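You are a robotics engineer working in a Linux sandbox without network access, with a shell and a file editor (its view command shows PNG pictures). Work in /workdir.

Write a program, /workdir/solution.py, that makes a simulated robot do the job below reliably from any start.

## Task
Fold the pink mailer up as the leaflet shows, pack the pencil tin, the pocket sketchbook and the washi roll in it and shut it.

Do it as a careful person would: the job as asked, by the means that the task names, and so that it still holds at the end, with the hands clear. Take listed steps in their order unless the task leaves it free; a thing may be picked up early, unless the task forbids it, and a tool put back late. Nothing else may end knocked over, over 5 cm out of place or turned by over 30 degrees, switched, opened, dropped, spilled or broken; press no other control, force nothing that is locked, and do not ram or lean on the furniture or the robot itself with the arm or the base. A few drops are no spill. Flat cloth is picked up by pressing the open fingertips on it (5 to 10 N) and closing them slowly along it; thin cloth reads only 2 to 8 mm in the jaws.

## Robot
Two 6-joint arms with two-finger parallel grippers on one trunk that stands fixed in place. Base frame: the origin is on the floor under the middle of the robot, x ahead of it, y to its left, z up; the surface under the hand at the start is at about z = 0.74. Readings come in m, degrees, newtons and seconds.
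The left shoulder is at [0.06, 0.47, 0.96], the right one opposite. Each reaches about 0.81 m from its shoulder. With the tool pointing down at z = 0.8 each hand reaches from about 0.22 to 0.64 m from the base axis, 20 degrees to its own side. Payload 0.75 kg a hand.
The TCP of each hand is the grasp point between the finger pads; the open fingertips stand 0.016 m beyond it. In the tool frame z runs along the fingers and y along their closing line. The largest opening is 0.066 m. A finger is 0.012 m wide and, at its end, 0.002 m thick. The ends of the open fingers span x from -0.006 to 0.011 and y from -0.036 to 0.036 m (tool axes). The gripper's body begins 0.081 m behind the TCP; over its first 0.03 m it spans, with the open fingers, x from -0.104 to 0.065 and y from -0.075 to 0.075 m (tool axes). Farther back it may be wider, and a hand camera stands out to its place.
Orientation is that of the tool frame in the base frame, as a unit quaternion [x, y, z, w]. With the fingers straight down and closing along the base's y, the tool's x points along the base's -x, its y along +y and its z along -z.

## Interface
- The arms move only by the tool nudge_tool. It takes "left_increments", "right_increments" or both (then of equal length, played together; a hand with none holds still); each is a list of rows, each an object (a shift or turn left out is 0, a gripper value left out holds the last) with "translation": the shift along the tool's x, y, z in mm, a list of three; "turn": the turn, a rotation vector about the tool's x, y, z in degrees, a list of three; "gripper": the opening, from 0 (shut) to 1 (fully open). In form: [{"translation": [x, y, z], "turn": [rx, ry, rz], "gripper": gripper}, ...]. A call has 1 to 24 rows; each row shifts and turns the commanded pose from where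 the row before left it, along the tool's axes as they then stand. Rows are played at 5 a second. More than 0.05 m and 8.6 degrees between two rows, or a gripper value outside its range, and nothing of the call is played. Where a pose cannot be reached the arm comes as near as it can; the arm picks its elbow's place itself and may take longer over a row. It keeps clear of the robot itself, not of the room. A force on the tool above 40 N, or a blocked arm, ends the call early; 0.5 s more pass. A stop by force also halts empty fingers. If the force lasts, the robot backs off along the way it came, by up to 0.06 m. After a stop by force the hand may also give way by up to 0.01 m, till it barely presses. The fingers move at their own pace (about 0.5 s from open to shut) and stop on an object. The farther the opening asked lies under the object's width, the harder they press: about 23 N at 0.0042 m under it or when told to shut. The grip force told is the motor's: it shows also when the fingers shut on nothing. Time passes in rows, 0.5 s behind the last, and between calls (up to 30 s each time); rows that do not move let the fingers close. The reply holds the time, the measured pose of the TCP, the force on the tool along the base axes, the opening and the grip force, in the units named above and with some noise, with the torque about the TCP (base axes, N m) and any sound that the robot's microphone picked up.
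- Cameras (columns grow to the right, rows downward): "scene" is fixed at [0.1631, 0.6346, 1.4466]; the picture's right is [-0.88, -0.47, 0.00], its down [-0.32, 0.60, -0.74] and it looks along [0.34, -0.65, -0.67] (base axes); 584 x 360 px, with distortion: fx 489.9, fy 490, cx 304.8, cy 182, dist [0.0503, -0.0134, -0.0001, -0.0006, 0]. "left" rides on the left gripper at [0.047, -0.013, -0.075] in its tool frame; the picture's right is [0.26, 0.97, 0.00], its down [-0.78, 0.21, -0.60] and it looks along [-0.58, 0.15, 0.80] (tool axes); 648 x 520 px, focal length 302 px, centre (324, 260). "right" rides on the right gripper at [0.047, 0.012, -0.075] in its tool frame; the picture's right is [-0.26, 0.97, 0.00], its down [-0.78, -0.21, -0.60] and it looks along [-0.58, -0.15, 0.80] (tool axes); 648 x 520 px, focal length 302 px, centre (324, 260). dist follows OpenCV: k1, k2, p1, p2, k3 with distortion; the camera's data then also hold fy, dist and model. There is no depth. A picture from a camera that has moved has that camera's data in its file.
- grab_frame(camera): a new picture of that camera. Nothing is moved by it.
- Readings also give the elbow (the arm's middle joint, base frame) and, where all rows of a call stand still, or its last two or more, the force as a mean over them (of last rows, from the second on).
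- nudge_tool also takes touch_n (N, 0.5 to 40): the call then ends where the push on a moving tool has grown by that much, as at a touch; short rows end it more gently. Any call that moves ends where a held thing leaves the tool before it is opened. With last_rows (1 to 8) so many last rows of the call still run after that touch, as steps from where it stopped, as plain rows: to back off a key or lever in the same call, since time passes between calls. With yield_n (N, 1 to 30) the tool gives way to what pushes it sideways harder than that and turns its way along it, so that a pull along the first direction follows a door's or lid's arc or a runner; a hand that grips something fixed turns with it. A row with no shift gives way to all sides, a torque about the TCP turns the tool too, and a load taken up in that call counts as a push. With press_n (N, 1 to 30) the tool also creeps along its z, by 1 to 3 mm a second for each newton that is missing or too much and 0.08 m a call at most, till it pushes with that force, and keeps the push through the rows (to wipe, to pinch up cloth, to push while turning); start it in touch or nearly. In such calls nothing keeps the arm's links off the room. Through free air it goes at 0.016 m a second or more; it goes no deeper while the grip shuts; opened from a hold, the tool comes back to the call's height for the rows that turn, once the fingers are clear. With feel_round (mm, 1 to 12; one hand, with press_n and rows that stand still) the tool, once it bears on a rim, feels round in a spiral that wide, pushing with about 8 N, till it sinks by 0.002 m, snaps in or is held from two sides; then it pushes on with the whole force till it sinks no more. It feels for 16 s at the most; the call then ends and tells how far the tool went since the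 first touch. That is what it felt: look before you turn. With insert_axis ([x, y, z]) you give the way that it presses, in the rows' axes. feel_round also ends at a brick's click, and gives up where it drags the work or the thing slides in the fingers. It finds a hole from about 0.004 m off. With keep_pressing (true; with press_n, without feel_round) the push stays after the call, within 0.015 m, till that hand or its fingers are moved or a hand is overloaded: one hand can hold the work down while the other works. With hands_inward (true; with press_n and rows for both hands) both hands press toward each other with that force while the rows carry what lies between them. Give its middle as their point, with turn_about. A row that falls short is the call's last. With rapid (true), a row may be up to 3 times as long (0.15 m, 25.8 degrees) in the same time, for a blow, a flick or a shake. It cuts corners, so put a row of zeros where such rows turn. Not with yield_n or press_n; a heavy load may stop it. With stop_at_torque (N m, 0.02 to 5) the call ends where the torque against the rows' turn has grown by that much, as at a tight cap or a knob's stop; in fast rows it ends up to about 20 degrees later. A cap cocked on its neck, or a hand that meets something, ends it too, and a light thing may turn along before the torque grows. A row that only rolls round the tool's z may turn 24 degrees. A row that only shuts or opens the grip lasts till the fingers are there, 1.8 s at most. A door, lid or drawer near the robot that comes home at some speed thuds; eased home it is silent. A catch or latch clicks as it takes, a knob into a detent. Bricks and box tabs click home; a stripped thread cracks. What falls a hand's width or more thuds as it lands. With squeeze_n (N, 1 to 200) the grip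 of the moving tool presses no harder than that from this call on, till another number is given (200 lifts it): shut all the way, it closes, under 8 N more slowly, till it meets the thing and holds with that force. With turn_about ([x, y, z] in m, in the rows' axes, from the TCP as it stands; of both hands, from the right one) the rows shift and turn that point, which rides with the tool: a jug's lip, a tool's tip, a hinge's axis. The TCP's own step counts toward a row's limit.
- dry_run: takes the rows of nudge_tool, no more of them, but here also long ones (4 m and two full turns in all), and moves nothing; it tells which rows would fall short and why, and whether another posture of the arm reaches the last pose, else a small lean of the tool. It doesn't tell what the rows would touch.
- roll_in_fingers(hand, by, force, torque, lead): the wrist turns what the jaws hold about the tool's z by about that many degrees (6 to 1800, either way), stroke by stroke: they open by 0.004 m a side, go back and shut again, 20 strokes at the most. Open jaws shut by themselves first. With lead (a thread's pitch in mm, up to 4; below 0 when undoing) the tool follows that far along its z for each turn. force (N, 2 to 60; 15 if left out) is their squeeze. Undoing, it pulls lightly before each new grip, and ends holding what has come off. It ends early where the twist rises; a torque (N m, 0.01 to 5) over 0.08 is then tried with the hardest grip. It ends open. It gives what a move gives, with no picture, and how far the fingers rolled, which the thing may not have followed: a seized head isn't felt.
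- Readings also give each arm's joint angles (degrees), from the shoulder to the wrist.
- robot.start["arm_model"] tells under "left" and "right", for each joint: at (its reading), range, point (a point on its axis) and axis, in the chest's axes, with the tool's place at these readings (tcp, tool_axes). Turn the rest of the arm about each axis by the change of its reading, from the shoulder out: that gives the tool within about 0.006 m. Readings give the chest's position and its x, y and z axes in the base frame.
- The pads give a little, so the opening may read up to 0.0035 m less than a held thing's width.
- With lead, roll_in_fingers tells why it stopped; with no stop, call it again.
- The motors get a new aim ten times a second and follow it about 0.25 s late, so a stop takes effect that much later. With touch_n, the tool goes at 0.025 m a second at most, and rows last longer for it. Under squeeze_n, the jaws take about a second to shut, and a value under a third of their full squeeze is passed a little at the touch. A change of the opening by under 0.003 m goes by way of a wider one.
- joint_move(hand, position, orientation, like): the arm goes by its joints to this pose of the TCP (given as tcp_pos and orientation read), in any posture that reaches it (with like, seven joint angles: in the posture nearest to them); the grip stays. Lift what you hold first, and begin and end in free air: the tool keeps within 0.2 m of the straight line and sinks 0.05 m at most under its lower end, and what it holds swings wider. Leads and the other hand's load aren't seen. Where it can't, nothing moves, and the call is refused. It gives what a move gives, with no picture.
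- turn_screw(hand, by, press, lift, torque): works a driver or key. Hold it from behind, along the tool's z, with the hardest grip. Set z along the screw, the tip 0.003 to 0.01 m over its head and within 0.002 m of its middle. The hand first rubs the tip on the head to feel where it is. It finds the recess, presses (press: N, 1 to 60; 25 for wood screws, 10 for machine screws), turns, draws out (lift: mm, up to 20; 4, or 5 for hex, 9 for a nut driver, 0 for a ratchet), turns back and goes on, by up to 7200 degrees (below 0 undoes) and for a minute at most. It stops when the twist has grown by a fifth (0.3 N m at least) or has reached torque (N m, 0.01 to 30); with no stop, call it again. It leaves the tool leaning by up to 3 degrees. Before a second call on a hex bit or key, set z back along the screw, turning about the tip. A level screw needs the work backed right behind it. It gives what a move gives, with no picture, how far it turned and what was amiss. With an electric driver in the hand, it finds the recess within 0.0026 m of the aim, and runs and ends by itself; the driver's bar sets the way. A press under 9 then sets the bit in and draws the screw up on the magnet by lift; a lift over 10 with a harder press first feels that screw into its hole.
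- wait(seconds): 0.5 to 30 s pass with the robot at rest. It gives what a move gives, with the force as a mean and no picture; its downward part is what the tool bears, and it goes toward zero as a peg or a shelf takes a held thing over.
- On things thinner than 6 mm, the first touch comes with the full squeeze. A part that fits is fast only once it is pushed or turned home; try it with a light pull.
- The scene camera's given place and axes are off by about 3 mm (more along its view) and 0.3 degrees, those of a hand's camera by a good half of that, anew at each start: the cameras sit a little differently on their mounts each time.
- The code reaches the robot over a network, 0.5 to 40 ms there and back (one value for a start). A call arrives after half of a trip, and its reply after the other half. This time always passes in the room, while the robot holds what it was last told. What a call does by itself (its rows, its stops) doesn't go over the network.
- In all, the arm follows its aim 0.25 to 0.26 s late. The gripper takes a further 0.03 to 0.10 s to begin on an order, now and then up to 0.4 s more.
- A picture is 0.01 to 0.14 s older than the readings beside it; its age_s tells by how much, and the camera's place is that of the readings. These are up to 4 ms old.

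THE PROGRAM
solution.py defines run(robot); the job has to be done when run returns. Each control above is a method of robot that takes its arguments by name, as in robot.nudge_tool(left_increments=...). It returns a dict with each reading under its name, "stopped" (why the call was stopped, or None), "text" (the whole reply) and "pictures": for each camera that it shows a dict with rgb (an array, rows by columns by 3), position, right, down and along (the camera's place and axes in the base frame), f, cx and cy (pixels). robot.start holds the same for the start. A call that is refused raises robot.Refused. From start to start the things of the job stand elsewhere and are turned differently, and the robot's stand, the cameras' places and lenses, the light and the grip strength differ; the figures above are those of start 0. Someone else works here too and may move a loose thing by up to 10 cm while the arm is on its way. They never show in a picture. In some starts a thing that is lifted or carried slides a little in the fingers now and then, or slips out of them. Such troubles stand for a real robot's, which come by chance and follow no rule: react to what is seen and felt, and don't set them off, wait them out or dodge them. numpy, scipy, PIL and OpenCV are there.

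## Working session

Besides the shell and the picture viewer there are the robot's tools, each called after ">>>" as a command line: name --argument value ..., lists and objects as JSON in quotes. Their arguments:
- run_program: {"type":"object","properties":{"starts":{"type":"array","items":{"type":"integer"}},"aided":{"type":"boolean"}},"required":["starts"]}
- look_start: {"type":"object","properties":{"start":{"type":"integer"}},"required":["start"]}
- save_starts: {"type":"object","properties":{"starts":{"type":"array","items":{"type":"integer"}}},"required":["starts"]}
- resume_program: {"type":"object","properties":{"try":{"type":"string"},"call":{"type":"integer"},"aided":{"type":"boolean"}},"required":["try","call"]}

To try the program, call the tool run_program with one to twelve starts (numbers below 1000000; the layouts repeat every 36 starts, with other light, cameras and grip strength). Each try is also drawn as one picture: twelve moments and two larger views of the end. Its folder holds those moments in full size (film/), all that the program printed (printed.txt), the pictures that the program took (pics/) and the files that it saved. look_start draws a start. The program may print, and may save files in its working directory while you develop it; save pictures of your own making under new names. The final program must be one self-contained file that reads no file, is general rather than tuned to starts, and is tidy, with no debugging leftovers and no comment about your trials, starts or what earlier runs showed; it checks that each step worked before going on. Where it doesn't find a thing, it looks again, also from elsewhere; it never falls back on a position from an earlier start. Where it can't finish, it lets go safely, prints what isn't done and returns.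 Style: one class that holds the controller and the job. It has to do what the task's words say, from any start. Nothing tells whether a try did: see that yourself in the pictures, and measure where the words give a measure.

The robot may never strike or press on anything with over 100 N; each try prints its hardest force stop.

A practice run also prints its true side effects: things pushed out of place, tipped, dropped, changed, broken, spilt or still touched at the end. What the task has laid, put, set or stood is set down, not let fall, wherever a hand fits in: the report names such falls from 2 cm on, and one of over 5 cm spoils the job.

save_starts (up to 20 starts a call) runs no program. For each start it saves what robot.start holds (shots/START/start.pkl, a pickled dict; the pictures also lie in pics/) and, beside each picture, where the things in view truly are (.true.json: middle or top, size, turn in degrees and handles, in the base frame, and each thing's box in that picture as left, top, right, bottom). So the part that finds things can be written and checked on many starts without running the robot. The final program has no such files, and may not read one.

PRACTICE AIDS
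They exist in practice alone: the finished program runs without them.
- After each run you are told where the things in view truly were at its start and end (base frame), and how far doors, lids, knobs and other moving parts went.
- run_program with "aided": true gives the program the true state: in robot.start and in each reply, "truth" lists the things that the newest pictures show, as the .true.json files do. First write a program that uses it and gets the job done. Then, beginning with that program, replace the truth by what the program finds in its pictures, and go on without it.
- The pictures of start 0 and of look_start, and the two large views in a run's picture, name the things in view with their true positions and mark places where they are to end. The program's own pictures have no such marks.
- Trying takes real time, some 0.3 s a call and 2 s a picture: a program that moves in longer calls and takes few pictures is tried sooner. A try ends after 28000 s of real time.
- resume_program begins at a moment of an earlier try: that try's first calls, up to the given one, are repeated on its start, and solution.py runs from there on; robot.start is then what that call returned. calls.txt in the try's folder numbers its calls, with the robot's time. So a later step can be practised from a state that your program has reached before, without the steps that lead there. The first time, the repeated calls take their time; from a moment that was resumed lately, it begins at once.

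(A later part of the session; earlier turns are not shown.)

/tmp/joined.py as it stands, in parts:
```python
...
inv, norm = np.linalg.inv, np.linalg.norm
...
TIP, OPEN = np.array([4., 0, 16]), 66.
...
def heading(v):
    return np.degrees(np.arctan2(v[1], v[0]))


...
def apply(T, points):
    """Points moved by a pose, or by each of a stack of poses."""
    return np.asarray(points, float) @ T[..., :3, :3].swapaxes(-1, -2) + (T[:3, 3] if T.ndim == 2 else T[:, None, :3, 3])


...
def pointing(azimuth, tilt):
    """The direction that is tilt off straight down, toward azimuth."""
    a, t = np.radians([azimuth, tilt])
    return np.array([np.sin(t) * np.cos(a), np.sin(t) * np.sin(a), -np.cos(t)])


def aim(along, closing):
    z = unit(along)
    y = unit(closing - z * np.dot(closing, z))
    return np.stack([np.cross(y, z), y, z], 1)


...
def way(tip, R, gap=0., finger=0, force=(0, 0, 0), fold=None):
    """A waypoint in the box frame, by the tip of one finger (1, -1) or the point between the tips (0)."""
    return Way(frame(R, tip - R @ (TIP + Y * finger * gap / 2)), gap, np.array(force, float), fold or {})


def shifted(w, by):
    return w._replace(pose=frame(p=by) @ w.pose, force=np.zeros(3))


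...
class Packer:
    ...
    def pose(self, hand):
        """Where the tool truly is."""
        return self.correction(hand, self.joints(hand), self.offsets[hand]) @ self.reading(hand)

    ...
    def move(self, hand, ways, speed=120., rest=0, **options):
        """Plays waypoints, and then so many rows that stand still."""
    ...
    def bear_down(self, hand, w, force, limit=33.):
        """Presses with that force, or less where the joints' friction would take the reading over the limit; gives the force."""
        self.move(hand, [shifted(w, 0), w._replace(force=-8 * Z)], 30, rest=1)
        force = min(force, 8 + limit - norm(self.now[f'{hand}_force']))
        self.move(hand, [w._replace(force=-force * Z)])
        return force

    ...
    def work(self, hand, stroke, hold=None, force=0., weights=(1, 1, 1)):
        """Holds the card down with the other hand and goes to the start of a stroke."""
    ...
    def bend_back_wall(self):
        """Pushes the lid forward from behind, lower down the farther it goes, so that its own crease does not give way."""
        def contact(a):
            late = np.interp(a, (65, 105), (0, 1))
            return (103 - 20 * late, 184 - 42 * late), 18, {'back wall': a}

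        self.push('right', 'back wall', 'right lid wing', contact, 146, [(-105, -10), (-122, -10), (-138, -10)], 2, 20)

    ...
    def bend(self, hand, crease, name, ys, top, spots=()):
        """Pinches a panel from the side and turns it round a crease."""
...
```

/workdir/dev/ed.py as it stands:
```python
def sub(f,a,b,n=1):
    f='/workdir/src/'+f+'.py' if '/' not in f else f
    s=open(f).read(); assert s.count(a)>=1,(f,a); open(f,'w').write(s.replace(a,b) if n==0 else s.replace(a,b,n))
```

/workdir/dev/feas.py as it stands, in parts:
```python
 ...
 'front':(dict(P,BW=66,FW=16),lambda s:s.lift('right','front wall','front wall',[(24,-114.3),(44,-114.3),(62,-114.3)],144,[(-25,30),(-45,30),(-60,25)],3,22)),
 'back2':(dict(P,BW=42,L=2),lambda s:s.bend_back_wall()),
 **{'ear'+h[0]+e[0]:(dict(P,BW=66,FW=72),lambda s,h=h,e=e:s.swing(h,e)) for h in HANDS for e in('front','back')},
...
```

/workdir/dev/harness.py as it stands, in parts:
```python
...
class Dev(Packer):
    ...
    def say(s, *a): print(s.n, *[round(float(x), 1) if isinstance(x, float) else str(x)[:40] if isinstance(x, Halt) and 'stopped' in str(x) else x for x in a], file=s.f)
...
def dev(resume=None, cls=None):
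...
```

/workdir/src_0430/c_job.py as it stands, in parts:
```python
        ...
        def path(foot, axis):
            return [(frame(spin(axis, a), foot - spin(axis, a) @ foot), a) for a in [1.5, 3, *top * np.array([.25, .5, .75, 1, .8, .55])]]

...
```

>>> run_program --starts '[25,20,3,8,0,13]' --aided true

```text
start 25: the program ran to its end; ended at 322 s after 163 calls; force stops 0; side effects: none; picture: runs/094_start25/film.png
truly, at the start (base frame, m): pink mailer middle [0.337, -0.049, 0.741], turned -84.0 degrees; pencil tin middle [0.524, 0.239, 0.754], turned -85.0 degrees; pink mailer inside top [0.341, -0.049, 0.743], turned -84.0 degrees; pocket sketchbook middle [0.37, 0.239, 0.754], turned -6.0 degrees; washi roll middle [0.448, 0.239, 0.754], turned -90.0 degrees; pink mailer back wall middle [0.419, -0.041, 0.741], turned to -0.0 degrees (shut 90.0, open 0.0); pink mailer front wall middle [0.254, -0.058, 0.741], turned to 0.0 degrees (shut 90.0, open 0.0); pink mailer left outer wall middle [0.325, 0.065, 0.741], turned to -0.0 degrees (shut 90.0, open 0.0); pink mailer right outer wall middle [0.348, -0.164, 0.741], turned to -0.0 degrees (shut 90.0, open 0.0); pink mailer left back ear middle [0.408, 0.061, 0.741], turned to 0.0 degrees (shut 90.0, open 0.0); pink mailer right back ear middle [0.428, -0.143, 0.741], turned to 0.0 degrees (shut 90.0, open 0.0); pink mailer left front ear middle [0.245, 0.044, 0.741], turned to -0.0 degrees (shut 90.0, open 0.0); pink mailer right front ear middle [0.266, -0.16, 0.741], turned to -0.0 degrees (shut 90.0, open 0.0); order board middle [0.448, 0.239, 0.745], turned -90.0 degrees; pink mailer left wall top middle [0.322, 0.1, 0.741], turned to -0.0 degrees (shut 90.0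, open 0.0); pink mailer lid middle [0.5, -0.033, 0.741], turned to -0.0 degrees (shut 90.0, open 0.0)
truly, at the end (base frame, m): pink mailer middle [0.328, -0.118, 0.742], turned -94.0 degrees; pencil tin middle [0.524, 0.24, 0.754], turned -85.0 degrees; pink mailer inside top [0.332, -0.118, 0.743], turned -94.0 degrees; pocket sketchbook middle [0.37, 0.239, 0.754], turned -6.0 degrees; washi roll middle [0.448, 0.239, 0.754], turned -90.0 degrees; pink mailer right lid wing middle [0.448, -0.215, 0.827], turned to 44.5 degrees (shut 90.0, open 0.0); pink mailer right back ear middle [0.395, -0.225, 0.761], turned to 0.0 degrees (shut 90.0, open 0.0); pink mailer left lid wing middle [0.471, -0.032, 0.814], turned to 0.3 degrees (shut 90.0, open 0.0); pink mailer lid middle [0.465, -0.127, 0.814], turned to 0.6 degrees (shut 90.0, open 0.0); pink mailer tuck flap middle [0.524, -0.131, 0.865], turned to 0.3 degrees (shut 90.0, open 0.0); pink mailer right inner wall middle [0.315, -0.3, 0.751], turned to 17.9 degrees (shut 90.0, open 0.0); pink mailer right wall top middle [0.317, -0.267, 0.742], turned to 0.6 degrees (shut 90.0, open 0.0); pink mailer right outer wall middle [0.32, -0.233, 0.742], turned to -0.0 degrees (shut 90.0, open 0.0); pink mailer left back ear middle [0.409, -0.021, 0.761], turned to 1.3 degrees (shut 90.0, open 0.0); pink mailer back wall middle [0.403, -0.123, 0.762], turned to 40.0 degrees (shut 90.0, open 0.0); pink mailer left outer wall middle [0.335, -0.003, 0.741], turned to -0.0 degrees (shut 90.0, open 0.0)
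truly, parts that move: pink mailer back wall turns from 90 (shut) to 0 (open) degrees: -0 at the start, -0.1 to 86.5 on the way, 40 at the end; pink mailer front wall turns from 90 (shut) to 0 (open) degrees: 0 at the start, 0 to 0 on the way, 0 at the end; pink mailer left outer wall turns from 90 (shut) to 0 (open) degrees: -0 at the start, -0.2 to 0.7 on the way, -0 at the end; pink mailer right outer wall turns from 90 (shut) to 0 (open) degrees: -0 at the start, -0.2 to 5.2 on the way, -0 at the end; pink mailer left back ear turns from 90 (shut) to 0 (open) degrees: 0 at the start, 0 to 1.4 on the way, 1.3 at the end; pink mailer right back ear turns from 90 (shut) to 0 (open) degrees: 0 at the start, 0 to 0.3 on the way, 0 at the end; pink mailer left front ear turns from 90 (shut) to 0 (open) degrees: -0 at the start, -0 to 1.4 on the way, 1.4 at the end; pink mailer right front ear turns from 90 (shut) to 0 (open) degrees: -0 at the start, -0 to 0.2 on the way, 0.2 at the end

start 20: the program ran to its end; ended at 187 s after 116 calls; force stops 0; side effects: none; picture: runs/094_start20/film.png
truly, at the start (base frame, m): pink mailer middle [0.368, -0.08, 0.741], turned -75.0 degrees; pencil tin middle [0.601, 0.235, 0.754], turned -80.0 degrees; pink mailer inside top [0.371, -0.079, 0.743], turned -75.0 degrees; pocket sketchbook middle [0.447, 0.221, 0.754], turned -1.0 degrees; washi roll middle [0.525, 0.228, 0.754], turned -85.0 degrees; pink mailer right outer wall middle [0.398, -0.191, 0.741], turned to -0.0 degrees (shut 90.0, open 0.0); pink mailer back wall middle [0.448, -0.058, 0.741], turned to -0.0 degrees (shut 90.0, open 0.0); pink mailer right back ear middle [0.473, -0.158, 0.741], turned to 0.0 degrees (shut 90.0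, open 0.0); pink mailer front wall middle [0.288, -0.102, 0.741], turned to 0.0 degrees (shut 90.0, open 0.0); pink mailer right wall top middle [0.407, -0.225, 0.741], turned to -0.0 degrees (shut 90.0, open 0.0); pink mailer right front ear middle [0.316, -0.201, 0.741], turned to -0.0 degrees (shut 90.0, open 0.0); pink mailer right inner wall middle [0.416, -0.258, 0.741], turned to -0.0 degrees (shut 90.0, open 0.0); pink mailer lid middle [0.526, -0.037, 0.741], turned to -0.0 degrees (shut 90.0, open 0.0); pink mailer right lid wing middle [0.551, -0.129, 0.741], turned to 0.0 degrees (shut 90.0, open 0.0); pink mailer left back ear middle [0.419, 0.04, 0.741], turned to 0.0 degrees (shut 90.0, open 0.0); pink mailer left outer wall middle [0.337, 0.03, 0.741], turned to -0.0 degrees (shut 90.0, open 0.0)
truly, at the end (base frame, m): pink mailer middle [0.375, -0.077, 0.742], turned -75.0 degrees; pencil tin middle [0.601, 0.235, 0.754], turned -80.0 degrees; pink mailer inside top [0.379, -0.076, 0.743], turned -75.0 degrees; pocket sketchbook middle [0.447, 0.221, 0.754], turned -1.0 degrees; washi roll middle [0.525, 0.228, 0.754], turned -85.0 degrees; pink mailer left back ear middle [0.428, 0.043, 0.742], turned to 0.1 degrees (shut 90.0, open 0.0); pink mailer right front ear middle [0.322, -0.197, 0.742], turned to 0.0 degrees (shut 90.0, open 0.0); pink mailer left outer wall middle [0.346, 0.034, 0.741], turned to 0.0 degrees (shut 90.0, open 0.0); pink mailer right outer wall middle [0.404, -0.188, 0.742], turned to -0.1 degrees (shut 90.0, open 0.0); pink mailer left wall top middle [0.337, 0.068, 0.742], turned to 0.0 degrees (shut 90.0, open 0.0); pink mailer right wall top middle [0.413, -0.222, 0.742], turned to 0.4 degrees (shut 90.0, open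 0.0); pink mailer left inner wall middle [0.328, 0.101, 0.742], turned to 0.0 degrees (shut 90.0, open 0.0); pink mailer front wall middle [0.295, -0.098, 0.742], turned to 0.0 degrees (shut 90.0, open 0.0); pink mailer right inner wall middle [0.421, -0.255, 0.742], turned to 0.9 degrees (shut 90.0, open 0.0); pink mailer left lid wing middle [0.51, 0.056, 0.742], turned to 0.1 degrees (shut 90.0, open 0.0); pink mailer back wall middle [0.455, -0.056, 0.742], turned to -0.0 degrees (shut 90.0, open 0.0)
truly, parts that move: pink mailer right outer wall turns from 90 (shut) to 0 (open) degrees: -0 at the start, -0.1 to 0.7 on the way, -0.1 at the end; pink mailer back wall turns from 90 (shut) to 0 (open) degrees: -0 at the start, -0 to -0 on the way, -0 at the end; pink mailer right back ear turns from 90 (shut) to 0 (open) degrees: 0 at the start, 0 to 0 on the way, 0 at the end; pink mailer front wall turns from 90 (shut) to 0 (open) degrees: 0 at the start, 0 to 0 on the way, 0 at the end; pink mailer right wall top turns from 90 (shut) to 0 (open) degrees: -0 at the start, -0.8 to 0.4 on the way, 0.4 at the end; pink mailer right front ear turns from 90 (shut) to 0 (open) degrees: -0 at the start, -0 to -0 on the way, 0 at the end; pink mailer right inner wall turns from 90 (shut) to 0 (open) degrees: -0 at the start, -0.9 to 1.3 on the way, 0.9 at the end; pink mailer lid turns from 90 (shut) to 0 (open) degrees: -0 at the start, -0 to -0 on the way, -0 at the end

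start 3: the program ran to its end; ended at 325 s after 164 calls; force stops 0; side effects: none; picture: runs/094_start3/film.png
truly, at the start (base frame, m): pink mailer middle [0.305, -0.163, 0.741], turned -70.0 degrees; pencil tin middle [0.482, 0.173, 0.754], turned -85.0 degrees; pink mailer inside top [0.309, -0.162, 0.743], turned -70.0 degrees; pocket sketchbook middle [0.328, 0.174, 0.754], turned -6.0 degrees; washi roll middle [0.406, 0.174, 0.754], turned -90.0 degrees; pink mailer back wall middle [0.384, -0.135, 0.741], turned to -0.0 degrees (shut 90.0, open 0.0); order board middle [0.406, 0.174, 0.745], turned -90.0 degrees; pink mailer left outer wall middle [0.267, -0.055, 0.741], turned to -0.0 degrees (shut 90.0, open 0.0); pink mailer left back ear middle [0.348, -0.039, 0.741], turned to 0.0 degrees (shut 90.0, open 0.0); pink mailer front wall middle [0.227, -0.191, 0.741], turned to 0.0 degrees (shut 90.0, open 0.0); pink mailer right back ear middle [0.417, -0.232, 0.741], turned to 0.0 degrees (shut 90.0, open 0.0); pink mailer right outer wall middle [0.344, -0.271, 0.741], turned to -0.0 degrees (shut 90.0, open 0.0); pink mailer left wall top middle [0.255, -0.022, 0.741], turned to -0.0 degrees (shut 90.0, open 0.0); pink mailer left front ear middle [0.194, -0.094, 0.741], turned to -0.0 degrees (shut 90.0, open 0.0); pink mailer lid middle [0.46, -0.108, 0.741], turned to -0.0 degrees (shut 90.0, open 0.0); pink mailer left lid wing middle [0.428, -0.018, 0.741], turned to 0.0 degrees (shut 90.0, open 0.0)
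truly, at the end (base frame, m): pink mailer middle [0.295, -0.131, 0.742], turned -93.0 degrees; pink mailer inside top [0.299, -0.131, 0.743], turned -93.0 degrees; pocket sketchbook middle [0.328, 0.174, 0.754], turned -6.0 degrees; washi roll middle [0.406, 0.174, 0.754], turned -90.0 degrees; pink mailer right lid wing middle [0.415, -0.225, 0.827], turned to 46.3 degrees (shut 90.0, open 0.0); pink mailer right back ear middle [0.366, -0.237, 0.76], turned to 0.2 degrees (shut 90.0, open 0.0); pink mailer left lid wing middle [0.435, -0.042, 0.816], turned to 0.3 degrees (shut 90.0, open 0.0); pink mailer tuck flap middle [0.485, -0.14, 0.872], turned to 0.3 degrees (shut 90.0, open 0.0); pink mailer lid middle [0.431, -0.137, 0.816], turned to 8.0 degrees (shut 90.0, open 0.0); pink mailer right inner wall middle [0.287, -0.313, 0.751], turned to 18.1 degrees (shut 90.0, open 0.0); pink mailer right outer wall middle [0.29, -0.246, 0.742], turned to 0.0 degrees (shut 90.0, open 0.0); pink mailer right wall top middle [0.288, -0.281, 0.742], turned to 0.7 degrees (shut 90.0, open 0.0); pink mailer left back ear middle [0.374, -0.032, 0.76], turned to 1.3 degrees (shut 90.0, open 0.0); pink mailer back wall middle [0.371, -0.135, 0.761], turned to 37.8 degrees (shut 90.0, open 0.0); pink mailer left outer wall middle [0.3, -0.016, 0.741], turned to -0.0 degrees (shut 90.0, open 0.0); pink mailer left inner wall middle [0.303, 0.051, 0.751], turned to 16.7 degrees (shut 90.0, open 0.0)
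truly, parts that move: pink mailer back wall turns from 90 (shut) to 0 (open) degrees: -0 at the start, -0.4 to 82 on the way, 37.8 at the end; pink mailer left outer wall turns from 90 (shut) to 0 (open) degrees: -0 at the start, -0.2 to 0.5 on the way, -0 at the end; pink mailer left back ear turns from 90 (shut) to 0 (open) degrees: 0 at the start, 0 to 1.4 on the way, 1.3 at the end; pink mailer front wall turns from 90 (shut) to 0 (open) degrees: 0 at the start, 0 to 0.3 on the way, 0.3 at the end; pink mailer right back ear turns from 90 (shut) to 0 (open) degrees: 0 at the start, 0 to 0.4 on the way, 0.2 at the end; pink mailer right outer wall turns from 90 (shut) to 0 (open) degrees: -0 at the start, -0.2 to 3.7 on the way, 0 at the end; pink mailer left wall top turns from 90 (shut) to 0 (open) degrees: -0 at the start, -1.2 to 1.5 on the way, 1.3 at the end; pink mailer left front ear turns from 90 (shut) to 0 (open) degrees: -0 at the start, -0 to 1.4 on the way, 1.4 at the end

start 8: the program ran to its end; ended at 342 s after 184 calls; force stops 0; side effects: none; picture: runs/094_start8/film.png
truly, at the start (base frame, m): pink mailer middle [0.281, -0.206, 0.741], turned -77.0 degrees; pencil tin middle [0.47, 0.108, 0.754], turned -94.0 degrees; pink mailer inside top [0.284, -0.205, 0.743], turned -77.0 degrees; pocket sketchbook middle [0.318, 0.134, 0.754], turned -15.0 degrees; washi roll middle [0.395, 0.121, 0.754], turned -99.0 degrees; order board middle [0.395, 0.121, 0.745], turned -99.0 degrees; pink mailer right back ear middle [0.383, -0.287, 0.741], turned to 0.0 degrees (shut 90.0, open 0.0); pink mailer back wall middle [0.362, -0.187, 0.741], turned to -0.0 degrees (shut 90.0, open 0.0); pink mailer right lid wing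 middle [0.462, -0.261, 0.741], turned to 0.0 degrees (shut 90.0, open 0.0); pink mailer lid middle [0.441, -0.168, 0.741], turned to -0.0 degrees (shut 90.0, open 0.0); pink mailer left inner wall middle [0.239, -0.027, 0.741], turned to -0.0 degrees (shut 90.0, open 0.0); pink mailer right outer wall middle [0.307, -0.318, 0.741], turned to -0.0 degrees (shut 90.0, open 0.0); pink mailer right wall top middle [0.315, -0.352, 0.741], turned to -0.0 degrees (shut 90.0, open 0.0); pink mailer left wall top middle [0.247, -0.06, 0.741], turned to -0.0 degrees (shut 90.0, open 0.0); pink mailer left back ear middle [0.337, -0.087, 0.741], turned to 0.0 degrees (shut 90.0, open 0.0); pink mailer left lid wing middle [0.419, -0.076, 0.741], turned to 0.0 degrees (shut 90.0, open 0.0)
truly, at the end (base frame, m): pink mailer middle [0.275, -0.171, 0.742], turned -90.0 degrees; pencil tin middle [0.47, 0.108, 0.754], turned -94.0 degrees; pink mailer inside top [0.279, -0.171, 0.743], turned -90.0 degrees; pocket sketchbook middle [0.318, 0.134, 0.754], turned -15.0 degrees; washi roll middle [0.395, 0.121, 0.754], turned -99.0 degrees; pink mailer right lid wing middle [0.391, -0.26, 0.834], turned to 44.5 degrees (shut 90.0, open 0.0); pink mailer left lid wing middle [0.404, -0.077, 0.824], turned to 0.3 degrees (shut 90.0, open 0.0); pink mailer tuck flap middle [0.453, -0.172, 0.883], turned to 0.2 degrees (shut 90.0, open 0.0); pink mailer right back ear middle [0.348, -0.274, 0.763], turned to 0.7 degrees (shut 90.0, open 0.0); pink mailer lid middle [0.404, -0.172, 0.824], turned to 6.1 degrees (shut 90.0, open 0.0); pink mailer right inner wall middle [0.275, -0.354, 0.751], turned to 17.8 degrees (shut 90.0, open 0.0); pink mailer right wall top middle [0.275, -0.321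, 0.742], turned to 0.7 degrees (shut 90.0, open 0.0); pink mailer right outer wall middle [0.275, -0.286, 0.742], turned to 0.0 degrees (shut 90.0, open 0.0); pink mailer left back ear middle [0.348, -0.069, 0.763], turned to 1.0 degrees (shut 90.0, open 0.0); pink mailer back wall middle [0.349, -0.172, 0.764], turned to 44.0 degrees (shut 90.0, open 0.0); pink mailer left inner wall middle [0.275, 0.01, 0.754], turned to 22.5 degrees (shut 90.0, open 0.0)
truly, parts that move: pink mailer right back ear turns from 90 (shut) to 0 (open) degrees: 0 at the start, 0 to 0.8 on the way, 0.7 at the end; pink mailer back wall turns from 90 (shut) to 0 (open) degrees: -0 at the start, -0.3 to 84.1 on the way, 44 at the end; pink mailer right lid wing turns from 90 (shut) to 0 (open) degrees: 0 at the start, 0 to 86.5 on the way, 44.5 at the end; pink mailer lid turns from 90 (shut) to 0 (open) degrees: -0 at the start, -0 to 17.2 on the way, 6.1 at the end; pink mailer left inner wall turns from 90 (shut) to 0 (open) degrees: -0 at the start, -0 to 40.4 on the way, 22.5 at the end; pink mailer right outer wall turns from 90 (shut) to 0 (open) degrees: -0 at the start, -0.3 to 4.3 on the way, 0 at the end; pink mailer right wall top turns from 90 (shut) to 0 (open) degrees: -0 at the start, -0.6 to 6.7 on the way, 0.7 at the end; pink mailer left wall top turns from 90 (shut) to 0 (open) degrees: -0 at the start, -1.7 to 2.7 on the way, 1.3 at the end

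start 0: the program ran to its end; ended at 686 s after 379 calls; force stops 0; side effects: none; picture: runs/094_start0/film.png
truly, at the start (base frame, m): pink mailer middle [0.427, -0.077, 0.741], turned 24.0 degrees; pencil tin middle [0.665, 0.287, 0.754], turned -90.0 degrees; pink mailer inside top [0.425, -0.074, 0.743], turned 24.0 degrees; pocket sketchbook middle [0.511, 0.301, 0.754], turned -11.0 degrees; washi roll middle [0.589, 0.294, 0.754], turned -96.0 degrees; pink mailer left back ear middle [0.3, -0.044, 0.741], turned to 0.0 degrees (shut 90.0, open 0.0); pink mailer left outer wall middle [0.322, -0.124, 0.741], turned to -0.0 degrees (shut 90.0, open 0.0); pink mailer left wall top middle [0.29, -0.138, 0.741], turned to -0.0 degrees (shut 90.0, open 0.0); pink mailer back wall middle [0.393, -0.001, 0.741], turned to -0.0 degrees (shut 90.0, open 0.0); pink mailer left inner wall middle [0.259, -0.152, 0.741], turned to -0.0 degrees (shut 90.0, open 0.0); pink mailer left front ear middle [0.366, -0.194, 0.741], turned to -0.0 degrees (shut 90.0, open 0.0); pink mailer left lid wing middle [0.274, 0.034, 0.741], turned to 0.0 degrees (shut 90.0, open 0.0); pink mailer front wall middle [0.461, -0.153, 0.741], turned to 0.0 degrees (shut 90.0, open 0.0); pink mailer lid middle [0.36, 0.073, 0.741], turned to -0.0 degrees (shut 90.0, open 0.0); pink mailer right back ear middle [0.488, 0.039, 0.741], turned to 0.0 degrees (shut 90.0, open 0.0); pink mailer right outer wall middle [0.532, -0.031, 0.741], turned to -0.0 degrees (shut 90.0, open 0.0)
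truly, at the end (base frame, m): pink mailer middle [0.242, -0.038, 0.771], turned -88.0 degrees; pencil tin middle [0.665, 0.287, 0.754], turned -90.0 degrees; pink mailer inside top [0.246, -0.037, 0.77], turned -88.0 degrees; pocket sketchbook middle [0.511, 0.301, 0.754], turned -11.0 degrees; washi roll middle [0.589, 0.294, 0.754], turned -96.0 degrees; pink mailer left inner wall middle [0.278, 0.06, 0.827], turned to 71.1 degrees (shut 90.0, open 0.0); pink mailer left front ear middle [0.227, 0.044, 0.823], turned to 85.9 degrees (shut 90.0, open 0.0); pink mailer left wall top middle [0.267, 0.087, 0.814], turned to 33.5 degrees (shut 90.0, open 0.0); pink mailer front wall middle [0.209, -0.039, 0.831], turned to 72.2 degrees (shut 90.0, open 0.0); pink mailer left outer wall middle [0.252, 0.066, 0.791], turned to 51.0 degrees (shut 90.0, open 0.0); pink mailer right lid wing middle [0.393, -0.126, 0.768], turned to 14.9 degrees (shut 90.0, open 0.0); pink mailer right back ear middle [0.303, -0.116, 0.776], turned to 86.8 degrees (shut 90.0, open 0.0); pink mailer right front ear middle [0.234, -0.119, 0.824], turned to 85.8 degrees (shut 90.0, open 0.0); pink mailer left back ear middle [0.296, 0.048, 0.775], turned to 82.3 degrees (shut 90.0, open 0.0); pink mailer right inner wall middle [0.256, -0.219, 0.782], turned to 18.1 degrees (shut 90.0, open 0.0); pink mailer right wall top middle [0.248, -0.187, 0.773], turned to 1.0 degrees (shut 90.0, open 0.0)
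truly, parts that move: pink mailer left back ear turns from 90 (shut) to 0 (open) degrees: 0 at the start, -5.7 to 158 on the way, 82.3 at the end; pink mailer left outer wall turns from 90 (shut) to 0 (open) degrees: -0 at the start, -0.2 to 90.4 on the way, 51 at the end; pink mailer left wall top turns from 90 (shut) to 0 (open) degrees: -0 at the start, -1 to 64.4 on the way, 33.5 at the end; pink mailer back wall turns from 90 (shut) to 0 (open) degrees: -0 at the start, -0.4 to 96.1 on the way, 63.8 at the end; pink mailer left inner wall turns from 90 (shut) to 0 (open) degrees: -0 at the start, -0 to 120.2 on the way, 71.1 at the end; pink mailer left front ear turns from 90 (shut) to 0 (open) degrees: -0 at the start, -8.1 to 171 on the way, 85.9 at the end; pink mailer left lid wing turns from 90 (shut) to 0 (open) degrees: 0 at the start, 0 to 129.8 on the way, 62.8 at the end; pink mailer front wall turns from 90 (shut) to 0 (open) degrees: 0 at the start, 0 to 139 on the way, 72.2 at the end

start 13: the program ran to its end; ended at 125 s after 42 calls; force stops 0; side effects: none; picture: runs/094_start13/film.png
truly, at the start (base frame, m): pink mailer middle [0.396, -0.133, 0.741], turned -8.0 degrees; pencil tin middle [0.355, 0.244, 0.754], turned 93.0 degrees; pink mailer inside top [0.397, -0.129, 0.743], turned -8.0 degrees; pocket sketchbook middle [0.509, 0.24, 0.754], turned 172.0 degrees; washi roll middle [0.431, 0.242, 0.754], turned 88.0 degrees; pink mailer left outer wall middle [0.282, -0.116, 0.741], turned to -0.0 degrees (shut 90.0, open 0.0); pink mailer left back ear middle [0.307, -0.037, 0.741], turned to 0.0 degrees (shut 90.0, open 0.0); pink mailer left wall top middle [0.248, -0.111, 0.741], turned to -0.0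 degrees (shut 90.0, open 0.0); pink mailer back wall middle [0.408, -0.05, 0.741], turned to -0.0 degrees (shut 90.0, open 0.0); pink mailer left front ear middle [0.283, -0.198, 0.741], turned to -0.0 degrees (shut 90.0, open 0.0); pink mailer front wall middle [0.384, -0.214, 0.741], turned to 0.0 degrees (shut 90.0, open 0.0); pink mailer left inner wall middle [0.214, -0.106, 0.741], turned to -0.0 degrees (shut 90.0, open 0.0); order board middle [0.431, 0.242, 0.745], turned 88.0 degrees; pink mailer left lid wing middle [0.326, 0.044, 0.741], turned to 0.0 degrees (shut 90.0, open 0.0); pink mailer lid middle [0.42, 0.03, 0.741], turned to -0.0 degrees (shut 90.0, open 0.0); pink mailer right outer wall middle [0.51, -0.15, 0.741], turned to -0.0 degrees (shut 90.0, open 0.0)
truly, at the end (base frame, m): pink mailer middle [0.396, -0.133, 0.741], turned -8.0 degrees; pencil tin middle [0.355, 0.244, 0.754], turned 93.0 degrees; pink mailer inside top [0.397, -0.129, 0.743], turned -8.0 degrees; pocket sketchbook middle [0.509, 0.24, 0.754], turned 172.0 degrees; washi roll middle [0.431, 0.242, 0.754], turned 88.0 degrees; pink mailer left inner wall middle [0.214, -0.106, 0.741], turned to -0.0 degrees (shut 90.0, open 0.0); pink mailer left wall top middle [0.248, -0.111, 0.741], turned to -0.0 degrees (shut 90.0, open 0.0); pink mailer left outer wall middle [0.282, -0.116, 0.741], turned to -0.0 degrees (shut 90.0, open 0.0); pink mailer left front ear middle [0.283, -0.198, 0.741], turned to -0.0 degrees (shut 90.0, open 0.0); pink mailer left back ear middle [0.307, -0.037, 0.741], turned to 0.0 degrees (shut 90.0, open 0.0); pink mailer left lid wing middle [0.326, 0.044, 0.741], turned to 0.0 degrees (shut 90.0, open 0.0); pink mailer front wall middle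 [0.384, -0.214, 0.741], turned to 0.0 degrees (shut 90.0, open 0.0); pink mailer back wall middle [0.408, -0.05, 0.741], turned to -0.0 degrees (shut 90.0, open 0.0); pink mailer lid middle [0.42, 0.03, 0.741], turned to -0.0 degrees (shut 90.0, open 0.0); order board middle [0.431, 0.242, 0.745], turned 88.0 degrees; pink mailer right front ear middle [0.486, -0.228, 0.741], turned to -0.0 degrees (shut 90.0, open 0.0)
truly, parts that move: pink mailer left outer wall turns from 90 (shut) to 0 (open) degrees: -0 at the start, -0 to -0 on the way, -0 at the end; pink mailer left back ear turns from 90 (shut) to 0 (open) degrees: 0 at the start, 0 to 0 on the way, 0 at the end; pink mailer left wall top turns from 90 (shut) to 0 (open) degrees: -0 at the start, -0 to -0 on the way, -0 at the end; pink mailer back wall turns from 90 (shut) to 0 (open) degrees: -0 at the start, -0 to -0 on the way, -0 at the end; pink mailer left front ear turns from 90 (shut) to 0 (open) degrees: -0 at the start, -0 to -0 on the way, -0 at the end; pink mailer front wall turns from 90 (shut) to 0 (open) degrees: 0 at the start, 0 to 0 on the way, 0 at the end; pink mailer left inner wall turns from 90 (shut) to 0 (open) degrees: -0 at the start, -0 to -0 on the way, -0 at the end; pink mailer left lid wing turns from 90 (shut) to 0 (open) degrees: 0 at the start, 0 to 0 on the way, 0 at the end
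```

```bash
cd /workdir; for s in 25 20 13; do echo == $s; ./o 094_start$s | grep -v MARK | cut -c1-140 | tail -11; done; echo == 0; ./o 094_start0 | grep -v MARK | cut -c1-150 | tail -32
```

```text
== 25
88 carried 18 49.8 [6.5 1.2 -2.1]
95 LOOK 710/785 (336,-113,-89) d(1,1,1) RLW=17 err -0.8 -0.6 0.2
105 pressed [0.7 -1.1 1.1] [1.3 -2.5 -1.7]
113 LOOK 887/935 (328,-115,-93) d(2,-8,-4) BW=38 L=1 RLW=27 err -0.6 -0.1 0.4
124 pressed [1.7 2.6 1.1] [-0.9 0.4 -2.1]
132 LOOK 931/982 (328,-116,-93) d(1,1,-0) BW=40 L=1 RLW=36(!44) err -0.8 0.3 0.2
140 pressed [-0.9 -4. -1.7] [-1.1 0.6 -1.9]
148 LOOK 1047/1111 (328,-116,-93) d(0,-0,-0) BW=40 L=1 RLW=45 err -0.6 0.0 -0.1
155 pressed [-1.5 -3.3 -1.3] [-0.5 0. -1.8]
163 LOOK 1052/1121 (328,-116,-93) d(-0,-0,0) BW=40 L=1 err -0.7 -0.2 -0.0
163 HALT folding the back wall: it did not hold
== 20
57 carried 17.2 47.5 [9.9 3. 0.4]
64 LOOK 867/889 (371,-74,-74) d(-1,2,0) RIW=-0 err 0.1 0.2 -0.0
70 carried 18 39.2 [-7.6 -0.5 -4.5]
77 LOOK 823/851 (372,-74,-74) d(0,1,-0) RIW=-1 err -0.2 0.1 -0.1
83 carried 16.1 39.7 [-6.4 -2. -4.5]
90 LOOK 829/853 (374,-73,-74) d(-0,2,-0) RIW=-0 err -0.0 -0.2 0.0
95 carried 18 41.1 [13.6 1. 0.7]
102 LOOK 859/881 (375,-72,-74) d(-1,1,-0) RIW=-1 err 0.3 0.2 0.2
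109 carried 18 39.8 [-7.3 -2.3 -4.3]
116 LOOK 813/854 (376,-73,-75) d(1,1,-0) RIW=-0 err -0.0 -0.3 0.0
116 HALT folding the right inner wall: it did not hold
== 13
42 HALT the right camera does not see the mailer
== 0
248 pressed [-23.2 33.7 2. ] [6.2 8.1 -0.3]
256 LOOK 905/1048 (386,-112,-96) d(7,9,-8) BW=67 LBE=54 LLW=0(!67) RLW=15 err -0.9 -0.8 -0.1
266 pressed [-2.5 2. -1. ] [0.5 -0.7 0.1]
274 LOOK 924/1096 (387,-112,-96) d(-1,1,-0) BW=54 LBE=84 LLW=0(!67) err -0.7 -0.4 0.1
284 pressed [1.8 -0.8 -2.1] [-0.1 -1.9 1.4]
292 LOOK 916/1039 (386,-111,-96) d(-0,-1,-0) BW=54 LLW=0(!67) RBE=89 err -1.1 -0.8 -0.1
301 pressed [2.1 -1.1 2.6] [0.1 0.3 -0.1]
309 LOOK 1077/1300 (387,-111,-96) d(-1,1,-0) LLW=0(!67) LOW=42 LWT=8(!1) LIW=12(!19) err -0.8 -0.5 -0.2
309 place [345. -50.]
309 slide right 6 6 {'right inner wall': (42.0)} [-72.6 0. -68.7]
315 pinched 1.8 [-0.3 0.5 1.3]
323 LOOK 1172/1391 (345,-48,-90) d(-2,-0,-0) FW=60 LLW=0(!67) LWT=9(!1) LIW=10(!18) RLW=15 RIW=19 err -0.7 -0.7 0.4
327 braced 20.8 [-1.8 1.9 1.4]
330 lid [2.6 0.2 4.7]
335 LOOK 858/1014 (345,-47,-90) d(-0,0,0) FW=79 BW=77 L=-45 RFE=95 RBE=96 err -0.8 -1.0 0.6
340 rolled 14.2 [3.9 4.3 7.8]
340 seat 7.6 [-80. 8. 35.] [0. 71.9 -69.5] [-76. 24. 68.5] [-62.1 -16.6 -76.6] [78.4 -13.2 -60.7]
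344 pinched 8.9 [3.1 -2.3 -0.9]
346 pinched 8.7 [2.8 -2. -1.2]
349 released 8.7 [2. -1.5 -1.3]
352 press 0 6 [0.2 -1.1 -2.7]
353 press 0 11 [0.1 -0.9 -3.2]
354 press 0 16 [0. -0.9 -3.2]
355 press 0 21 [-0.1 -0.8 -3.5]
356 press 0 26 [-0. -0.7 -3.6]
359 press -3 6 [4. -3.5 -9.9]
362 press 3 6 [-0.5 0.8 -4.1]
363 press 3 11 [-0.7 0.8 -4.3]
364 press 3 16 [4.8 -11.9 -26.6]
374 LOOK 167/1034 (304,-35,-97) d(-12,-41,-7) FW=65(!72) BW=49 L=-64 LFE=89(!86) LBE=90(!82) LOW=62(!51) LWT=85(!34) LIW=60(!71) RFE=92(!86) RBE=96(!8
379 LOOK 232/1149 (269,-22,-101) d(-9,-37,-4) FW=84(!72) BW=45 L=-67 TF=-2 LFE=100(!86) LBE=60(!82) LLW=3 LOW=53 LWT=44(!34) LIW=68(!71) RFE=87 RBE=80
379 HALT the mailer is not seen as it should be
```

```bash
cd /workdir/dev; python - <<'E'
from ed import sub
sub('/workdir/dev/feas.py',"lambda s:s.bend_back_wall())","lambda s:s.bend('right','back wall','lid',[175,160,190],142,[(-105,-10),(-122,-10),(-138,-10)]))")
sub('/workdir/dev/feas.py',"dict(P,BW=42,L=2)","dict(P,BW=40,L=2)")
E
python feas.py back2 "[(x,y,-90,x+282) for x in (255,290,330,370) for y in(-110,-180)]"; cd ..; ./o 094_start20 52 84 | grep -v -E "travel|MARK" | cut -c1-150 | awk '!/ 0\. 0\. 0\.\] tip.* gap 6/ || /tip \[[^ ]* [^ ]* [0-9]\./'
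```

```text
['back2'] ['0.5']
255 -110 -90 537 : X
255 -180 -90 537 : X
290 -110 -90 572 : X
290 -180 -90 572 : X
330 -110 -90 612 : -3
330 -180 -90 612 : -5
370 -110 -90 652 : 4
370 -180 -90 652 : 4
52 . r 8 F [0.8 0.1 2.7] ask [0. 0. 0.] tip [184.8 -0.8 48.1] miss [-0.2 -0.8 0.7] gap 66.2 bias [-0. 0. -0.2]
53 . r 2 F [0.1 -0.3 1.5] ask [0. 0. 0.] tip [185.6 -2.1 6.7] miss [0.6 -2.1 -1.7] gap 66.2 bias [-0. 0.1 -0.2]
54 . r 1 F [-3. -2.4 1.7] ask [0. 0. 0.] tip [184.2 1. 6.5] miss [-0.8 1. -2. ] gap 66.2 bias [-0. 0.1 -0.2]
55 . r 3 F [-7. -2.7 19.4] ask [0. 0. -8.] tip [184.3 1.7 3.5] miss [-0.7 1.7 1.1] gap 66.2 bias [-0. 0.1 -0.2]
56 . r 1 F [-8.4 -2.3 28.8] ask [0. 0. -17.2] tip [184.3 1.8 3.5] miss [-0.6 1.8 1.1] gap 66.2 bias [-0. 0.1 -0.2]
57 . r 6 F [-6.5 -8.5 29.8] ask [0. 0. -17.2] tip [192.9 3. 2.8] miss [9.9 3. 0.4] gap 47.5 bias [-0. 0.1 -0.2]
57 closed 17.2 47.5 [9.9 3. 0.4]
57 carried 17.2 47.5 [9.9 3. 0.4]
58 . r 4 F [-4.3 -3.2 2.5] ask [0. 0. 0.] tip [183.5 4.8 2.6] miss [0.5 4.8 0.1] gap 65.8 bias [-0. 0.1 -0.2]
59 . r 3 F [-0.3 -0.2 -3.7] ask [0. 0. 0.] tip [182. 3.3 63.8] miss [-1. 3.3 1.3] gap 65.8 bias [-0. 0.1 -0.2]
60 . l 2 F [-4.9 4.5 -0.5] ask [0. 0. 0.] tip [-111.2 44.1 225.8] miss [-0.3 -0.3 6.6] gap 66.2 bias [-0.1 0. -0. ]
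61 . r 7 F [1. 0. -2.9] ask [0. 0. 0.] tip [113.1 -3.8 215.1] miss [-2.2 0.6 0.3] gap 65.8 bias [-0. 0.1 -0.2]
64 LOOK 867/889 (371,-74,-74) d(-1,2,0) RIW=-0 err 0.1 0.2 -0.0
64 nip right 10.0 [0.3 0. -100. ]
65 . r 8 F [-0.1 -0.5 1.3] ask [0. 0. 0.] tip [184.4 1. 47. ] miss [-0.6 1. -1.1] gap 65.8 bias [-0.1 0.1 -0.2]
66 . r 2 F [1.6 0.2 2.1] ask [0. 0. 0.] tip [184.7 0.1 8.7] miss [-0.3 0.1 -0.4] gap 65.8 bias [-0.1 0. -0.1]
67 . r 3 F [-0.4 -0.6 16. ] ask [0. 0. -8.] tip [184.9 -0.5 3.2] miss [-0.1 -0.5 0.1] gap 65.8 bias [-0.1 0. -0.1]
68 . r 1 F [-0.2 -1.5 23.7] ask [0. 0. -18.] tip [185. -0.6 3.2] miss [-0. -0.6 0.1] gap 65.8 bias [-0.1 0. -0.1]
69 . r 6 F [-4. 0.1 26.7] ask [0. 0. -18.] tip [178.8 -0.8 3. ] miss [-4.2 -0.8 -0.1] gap 51.3 bias [-0.1 0. -0.1]
69 closed 18 51.3 [-4.2 -0.8 -0.1]
70 . r 15 F [3.9 5.9 7.9] ask [0. 0. -18.] tip [172.1 -0.5 12.3] miss [-7.6 -0.5 -4.5] gap 39.2 bias [-0.1 0. -0.1]
70 carried 18 39.2 [-7.6 -0.5 -4.5]
71 . r 4 F [-0.4 -1.6 0.4] ask [0. 0. 0.] tip [182.9 0.3 18.5] miss [3.2 0.3 1.7] gap 65.6 bias [-0.1 0. -0.1]
72 . r 3 F [0.5 -0.6 -3.5] ask [0. 0. 0.] tip [181. 1.2 73.9] miss [1.3 1.2 -2.9] gap 66.1 bias [-0.1 0. -0.1]
73 . l 2 F [3.7 -4.4 -1.6] ask [0. 0. 0.] tip [-112.2 43.8 219.1] miss [-1.3 -0.7 -0.2] gap 66.2 bias [-0.1 0.1 -0. ]
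74 . r 10 F [4.3 3.8 0.6] ask [0. 0. 0.] tip [85. -43.5 220.8] miss [0.9 3.7 0.7] gap 66.1 bias [-0.1 0. -0.1]
77 LOOK 823/851 (372,-74,-74) d(0,1,-0) RIW=-1 err -0.2 0.1 -0.1
77 nip right 10.0 [-1.4 -0. -100. ]
78 . r 8 F [-4.3 -2.3 1.5] ask [0. 0. 0.] tip [184.8 0.6 46.6] miss [-0.2 0.6 -1. ] gap 66.1 bias [-0. -0. -0.1]
79 . r 2 F [-1.1 -1.3 1.7] ask [0. 0. 0.] tip [185.8 -1.3 6.6] miss [0.8 -1.3 -1.9] gap 66.1 bias [-0. -0.1 -0. ]
80 . r 3 F [-4.5 -2.8 21.2] ask [0. 0. -8.] tip [185.9 -1.5 2.4] miss [0.9 -1.5 -0.1] gap 65.5 bias [-0. -0.1 -0. ]
81 . r 1 F [-3.9 -3.9 27. ] ask [0. 0. -16.1] tip [186. -1.5 2.3] miss [1. -1.5 -0.2] gap 65.6 bias [-0. -0.1 -0. ]
82 . r 6 F [-6.4 -5.4 28.6] ask [0. 0. -16.1] tip [185.6 -1.4 2.3] miss [2.6 -1.4 -0.2] gap 64.5 bias [-0. -0.1 -0. ]
82 closed 16.1 64.5 [2.6 -1.4 -0.2]
83 . r 15 F [5.4 5.4 6.2] ask [0. 0. -16.1] tip [173.6 -2. 11.9] miss [-6.4 -2. -4.5] gap 39.7 bias [-0. -0.1 -0. ]
83 carried 16.1 39.7 [-6.4 -2. -4.5]
84 . r 4 F [1.4 0.2 0. ] ask [0. 0. 0.] tip [182.6 -0.8 18. ] miss [2.7 -0.8 1.6] gap 65.6 bias [-0. -0.1 -0. ]
```

```bash
cd /workdir; ./o 094_start20 | grep MARK | head -4; cat > solution.py <<'E'
import sys; sys.path.insert(0,'/workdir/dev')
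from harness import *
def job(s):
  for hand,out,finger in ('right',X,1),('left',-X,1):
    def at(dip):
        R = aim(pointing(heading(-out), dip), out * finger)
        return way(out*(214-OPEN+5)+Z*3, R, OPEN, -finger)
    s.work(hand,[shifted(at(-2),45*Z),shifted(at(-2),6*Z)],weights=(1,1,0))
    f=s.bear_down(hand,at(-2),16,30)
    for dip in [*np.arange(-2,6.1,.8),*np.arange(5.2,-2.1,-.8)]:
        s.move(hand,[at(dip)._replace(force=-f*Z)],rest=1)
        T=inv(s.box)@s.pose(hand); h=apply(T,[TIP-Y*finger*33,TIP+Y*finger*33])[:,2]
        s.say('V %.1f in %.2f out %.2f'%(dip,*h), (s.box[:3,:3].T@s.now[hand+'_moment']*1000).round())
    s.move(hand,[shifted(at(0),60*Z)])
run=dev(('094_start20',39))(job)
E
```

```text
0 MARK STAGE find the mailer and the things 0s
38 MARK STAGE raise the front and back walls 124s
38 MARK folding the right inner wall 124s
51 MARK folding the right inner wall 148s
```

```bash
cd /workdir; sed -i "s/,39))/,38))/" solution.py
```

```text
(no output)
```

>>> resume_program --try "094_start20" --call 38

```text
start 20: the program ran to its end; ended at 154 s after 54 calls; force stops 0; side effects: none; picture: runs/095_start20/film.png
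truly, at the start (base frame, m): pink mailer middle [0.368, -0.08, 0.741], turned -75.0 degrees; pencil tin middle [0.601, 0.235, 0.754], turned -80.0 degrees; pink mailer inside top [0.371, -0.079, 0.743], turned -75.0 degrees; pocket sketchbook middle [0.447, 0.221, 0.754], turned -1.0 degrees; washi roll middle [0.525, 0.228, 0.754], turned -85.0 degrees; pink mailer right outer wall middle [0.398, -0.191, 0.741], turned to -0.0 degrees (shut 90.0, open 0.0); pink mailer back wall middle [0.448, -0.058, 0.741], turned to -0.0 degrees (shut 90.0, open 0.0); pink mailer right back ear middle [0.473, -0.158, 0.741], turned to 0.0 degrees (shut 90.0, open 0.0); pink mailer front wall middle [0.288, -0.102, 0.741], turned to 0.0 degrees (shut 90.0, open 0.0); pink mailer right wall top middle [0.407, -0.225, 0.741], turned to -0.0 degrees (shut 90.0, open 0.0); pink mailer right front ear middle [0.316, -0.201, 0.741], turned to -0.0 degrees (shut 90.0, open 0.0); pink mailer right inner wall middle [0.416, -0.258, 0.741], turned to -0.0 degrees (shut 90.0, open 0.0); pink mailer lid middle [0.526, -0.037, 0.741], turned to -0.0 degrees (shut 90.0, open 0.0); pink mailer right lid wing middle [0.551, -0.129, 0.741], turned to 0.0 degrees (shut 90.0, open 0.0); pink mailer left back ear middle [0.419, 0.04, 0.741], turned to 0.0 degrees (shut 90.0, open 0.0); pink mailer left outer wall middle [0.337, 0.03, 0.741], turned to -0.0 degrees (shut 90.0, open 0.0)
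truly, at the end (base frame, m): pink mailer middle [0.367, -0.079, 0.742], turned -75.0 degrees; pencil tin middle [0.601, 0.235, 0.754], turned -80.0 degrees; pink mailer inside top [0.371, -0.078, 0.743], turned -75.0 degrees; pocket sketchbook middle [0.447, 0.221, 0.754], turned -1.0 degrees; washi roll middle [0.525, 0.228, 0.754], turned -85.0 degrees; pink mailer left inner wall middle [0.318, 0.098, 0.742], turned to 0.7 degrees (shut 90.0, open 0.0); pink mailer right inner wall middle [0.415, -0.257, 0.742], turned to 0.3 degrees (shut 90.0, open 0.0); pink mailer left wall top middle [0.327, 0.065, 0.742], turned to -0.5 degrees (shut 90.0, open 0.0); pink mailer right wall top middle [0.406, -0.224, 0.742], turned to -0.2 degrees (shut 90.0, open 0.0); pink mailer left outer wall middle [0.336, 0.031, 0.742], turned to 0.0 degrees (shut 90.0, open 0.0); pink mailer right outer wall middle [0.397, -0.19, 0.742], turned to 0.0 degrees (shut 90.0, open 0.0); pink mailer left back ear middle [0.418, 0.041, 0.742], turned to 0.0 degrees (shut 90.0, open 0.0); pink mailer right back ear middle [0.473, -0.157, 0.742], turned to 0.0 degrees (shut 90.0, open 0.0); pink mailer right front ear middle [0.315, -0.2, 0.742], turned to 0.0 degrees (shut 90.0, open 0.0); pink mailer left front ear middle [0.261, -0.002, 0.742], turned to 0.0 degrees (shut 90.0, open 0.0); pink mailer left lid wing middle [0.5, 0.056, 0.742], turned to 0.0 degrees (shut 90.0, open 0.0)
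truly, parts that move: pink mailer right outer wall turns from 90 (shut) to 0 (open) degrees: -0 at the start, -0.1 to -0 on the way, 0 at the end; pink mailer back wall turns from 90 (shut) to 0 (open) degrees: -0 at the start, -0 to -0 on the way, 0 at the end; pink mailer right back ear turns from 90 (shut) to 0 (open) degrees: 0 at the start, 0 to 0 on the way, 0 at the end; pink mailer front wall turns from 90 (shut) to 0 (open) degrees: 0 at the start, 0 to 0 on the way, -0 at the end; pink mailer right wall top turns from 90 (shut) to 0 (open) degrees: -0 at the start, -0.2 to -0 on the way, -0.2 at the end; pink mailer right front ear turns from 90 (shut) to 0 (open) degrees: -0 at the start, -0 to -0 on the way, 0 at the end; pink mailer right inner wall turns from 90 (shut) to 0 (open) degrees: -0 at the start, -0 to 0.3 on the way, 0.3 at the end; pink mailer lid turns from 90 (shut) to 0 (open) degrees: -0 at the start, -0 to -0 on the way, 0 at the end
```

```bash
cd /workdir; ./o 095 | cut -d' ' -f3- | paste - - | cut -c1-150
```

```text
-2.0 in 2.92 out 5.15 [44. 976. 90.]	-1.2 in 2.97 out 4.00 [45. 726. 130.]
-0.4 in 3.04 out 3.45 [-18. 620. 130.]	0.4 in 2.89 out 2.19 [41. 498. 110.]
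1.2 in 2.77 out 1.05 [-4. 522. 90.]	2.0 in 2.70 out 0.21 [23. 472. 40.]
2.8 in 3.12 out -0.14 [-86. -548. -10.]	3.6 in 3.78 out -0.10 [-62. -607. 50.]
4.4 in 5.07 out 0.28 [-101. -741. -20.]	5.2 in 5.58 out 0.28 [-154. -924. -50.]
6.0 in 5.81 out 0.26 [111. -980. 0.]	5.2 in 5.80 out 0.26 [113. -720. 0.]
4.4 in 5.50 out 0.35 [93. -433. -120.]	3.6 in 4.52 out 0.36 [150. -273. -50.]
2.8 in 3.34 out 0.22 [47. -232. 60.]	2.0 in 2.94 out 0.68 [176. 678. 100.]
1.2 in 2.92 out 1.44 [186. 675. 80.]	0.4 in 2.94 out 2.07 [160. 516. 60.]
-0.4 in 2.82 out 3.19 [230. 610. 70.]	-1.2 in 2.87 out 4.02 [215. 739. 90.]
-2.0 in 3.09 out 5.24 [243. 835. 140.]	-2.0 in 2.86 out 4.74 [-81. -778. -30.]
-1.2 in 2.99 out 4.05 [-107. -260. -40.]	-0.4 in 2.78 out 3.07 [-133. -242. 50.]
0.4 in 2.72 out 2.19 [-82. -247. -30.]	1.2 in 2.66 out 1.33 [-104. -251. -20.]
2.0 in 2.76 out 0.27 [-163. -275. -10.]	2.8 in 2.86 out 0.08 [-82. 576. 10.]
3.6 in 3.81 out 0.20 [-45. 596. -40.]	4.4 in 5.26 out 0.47 [-101. 654. -40.]
5.2 in 6.19 out 0.45 [-62. 789. -30.]	6.0 in 6.96 out 0.31 [-92. 829. -50.]
5.2 in 5.90 out 0.17 [-63. 893. 0.]	4.4 in 4.95 out 0.15 [-121. 837. 10.]
3.6 in 3.80 out 0.09 [-20. 756. 30.]	2.8 in 2.80 out 0.14 [-9. 326. 20.]
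2.0 in 2.65 out 0.14 [-23. -722. -40.]	1.2 in 2.73 out 1.57 [-25. -732. 10.]
0.4 in 2.73 out 2.23 [-63. -752. -20.]	-0.4 in 2.68 out 2.98 [-53. -755. -40.]
-1.2 in 2.67 out 3.90 [-38. -739. 0.]	-2.0 in 2.76 out 4.93 [-51. -714. -60.]
end 57s	
```

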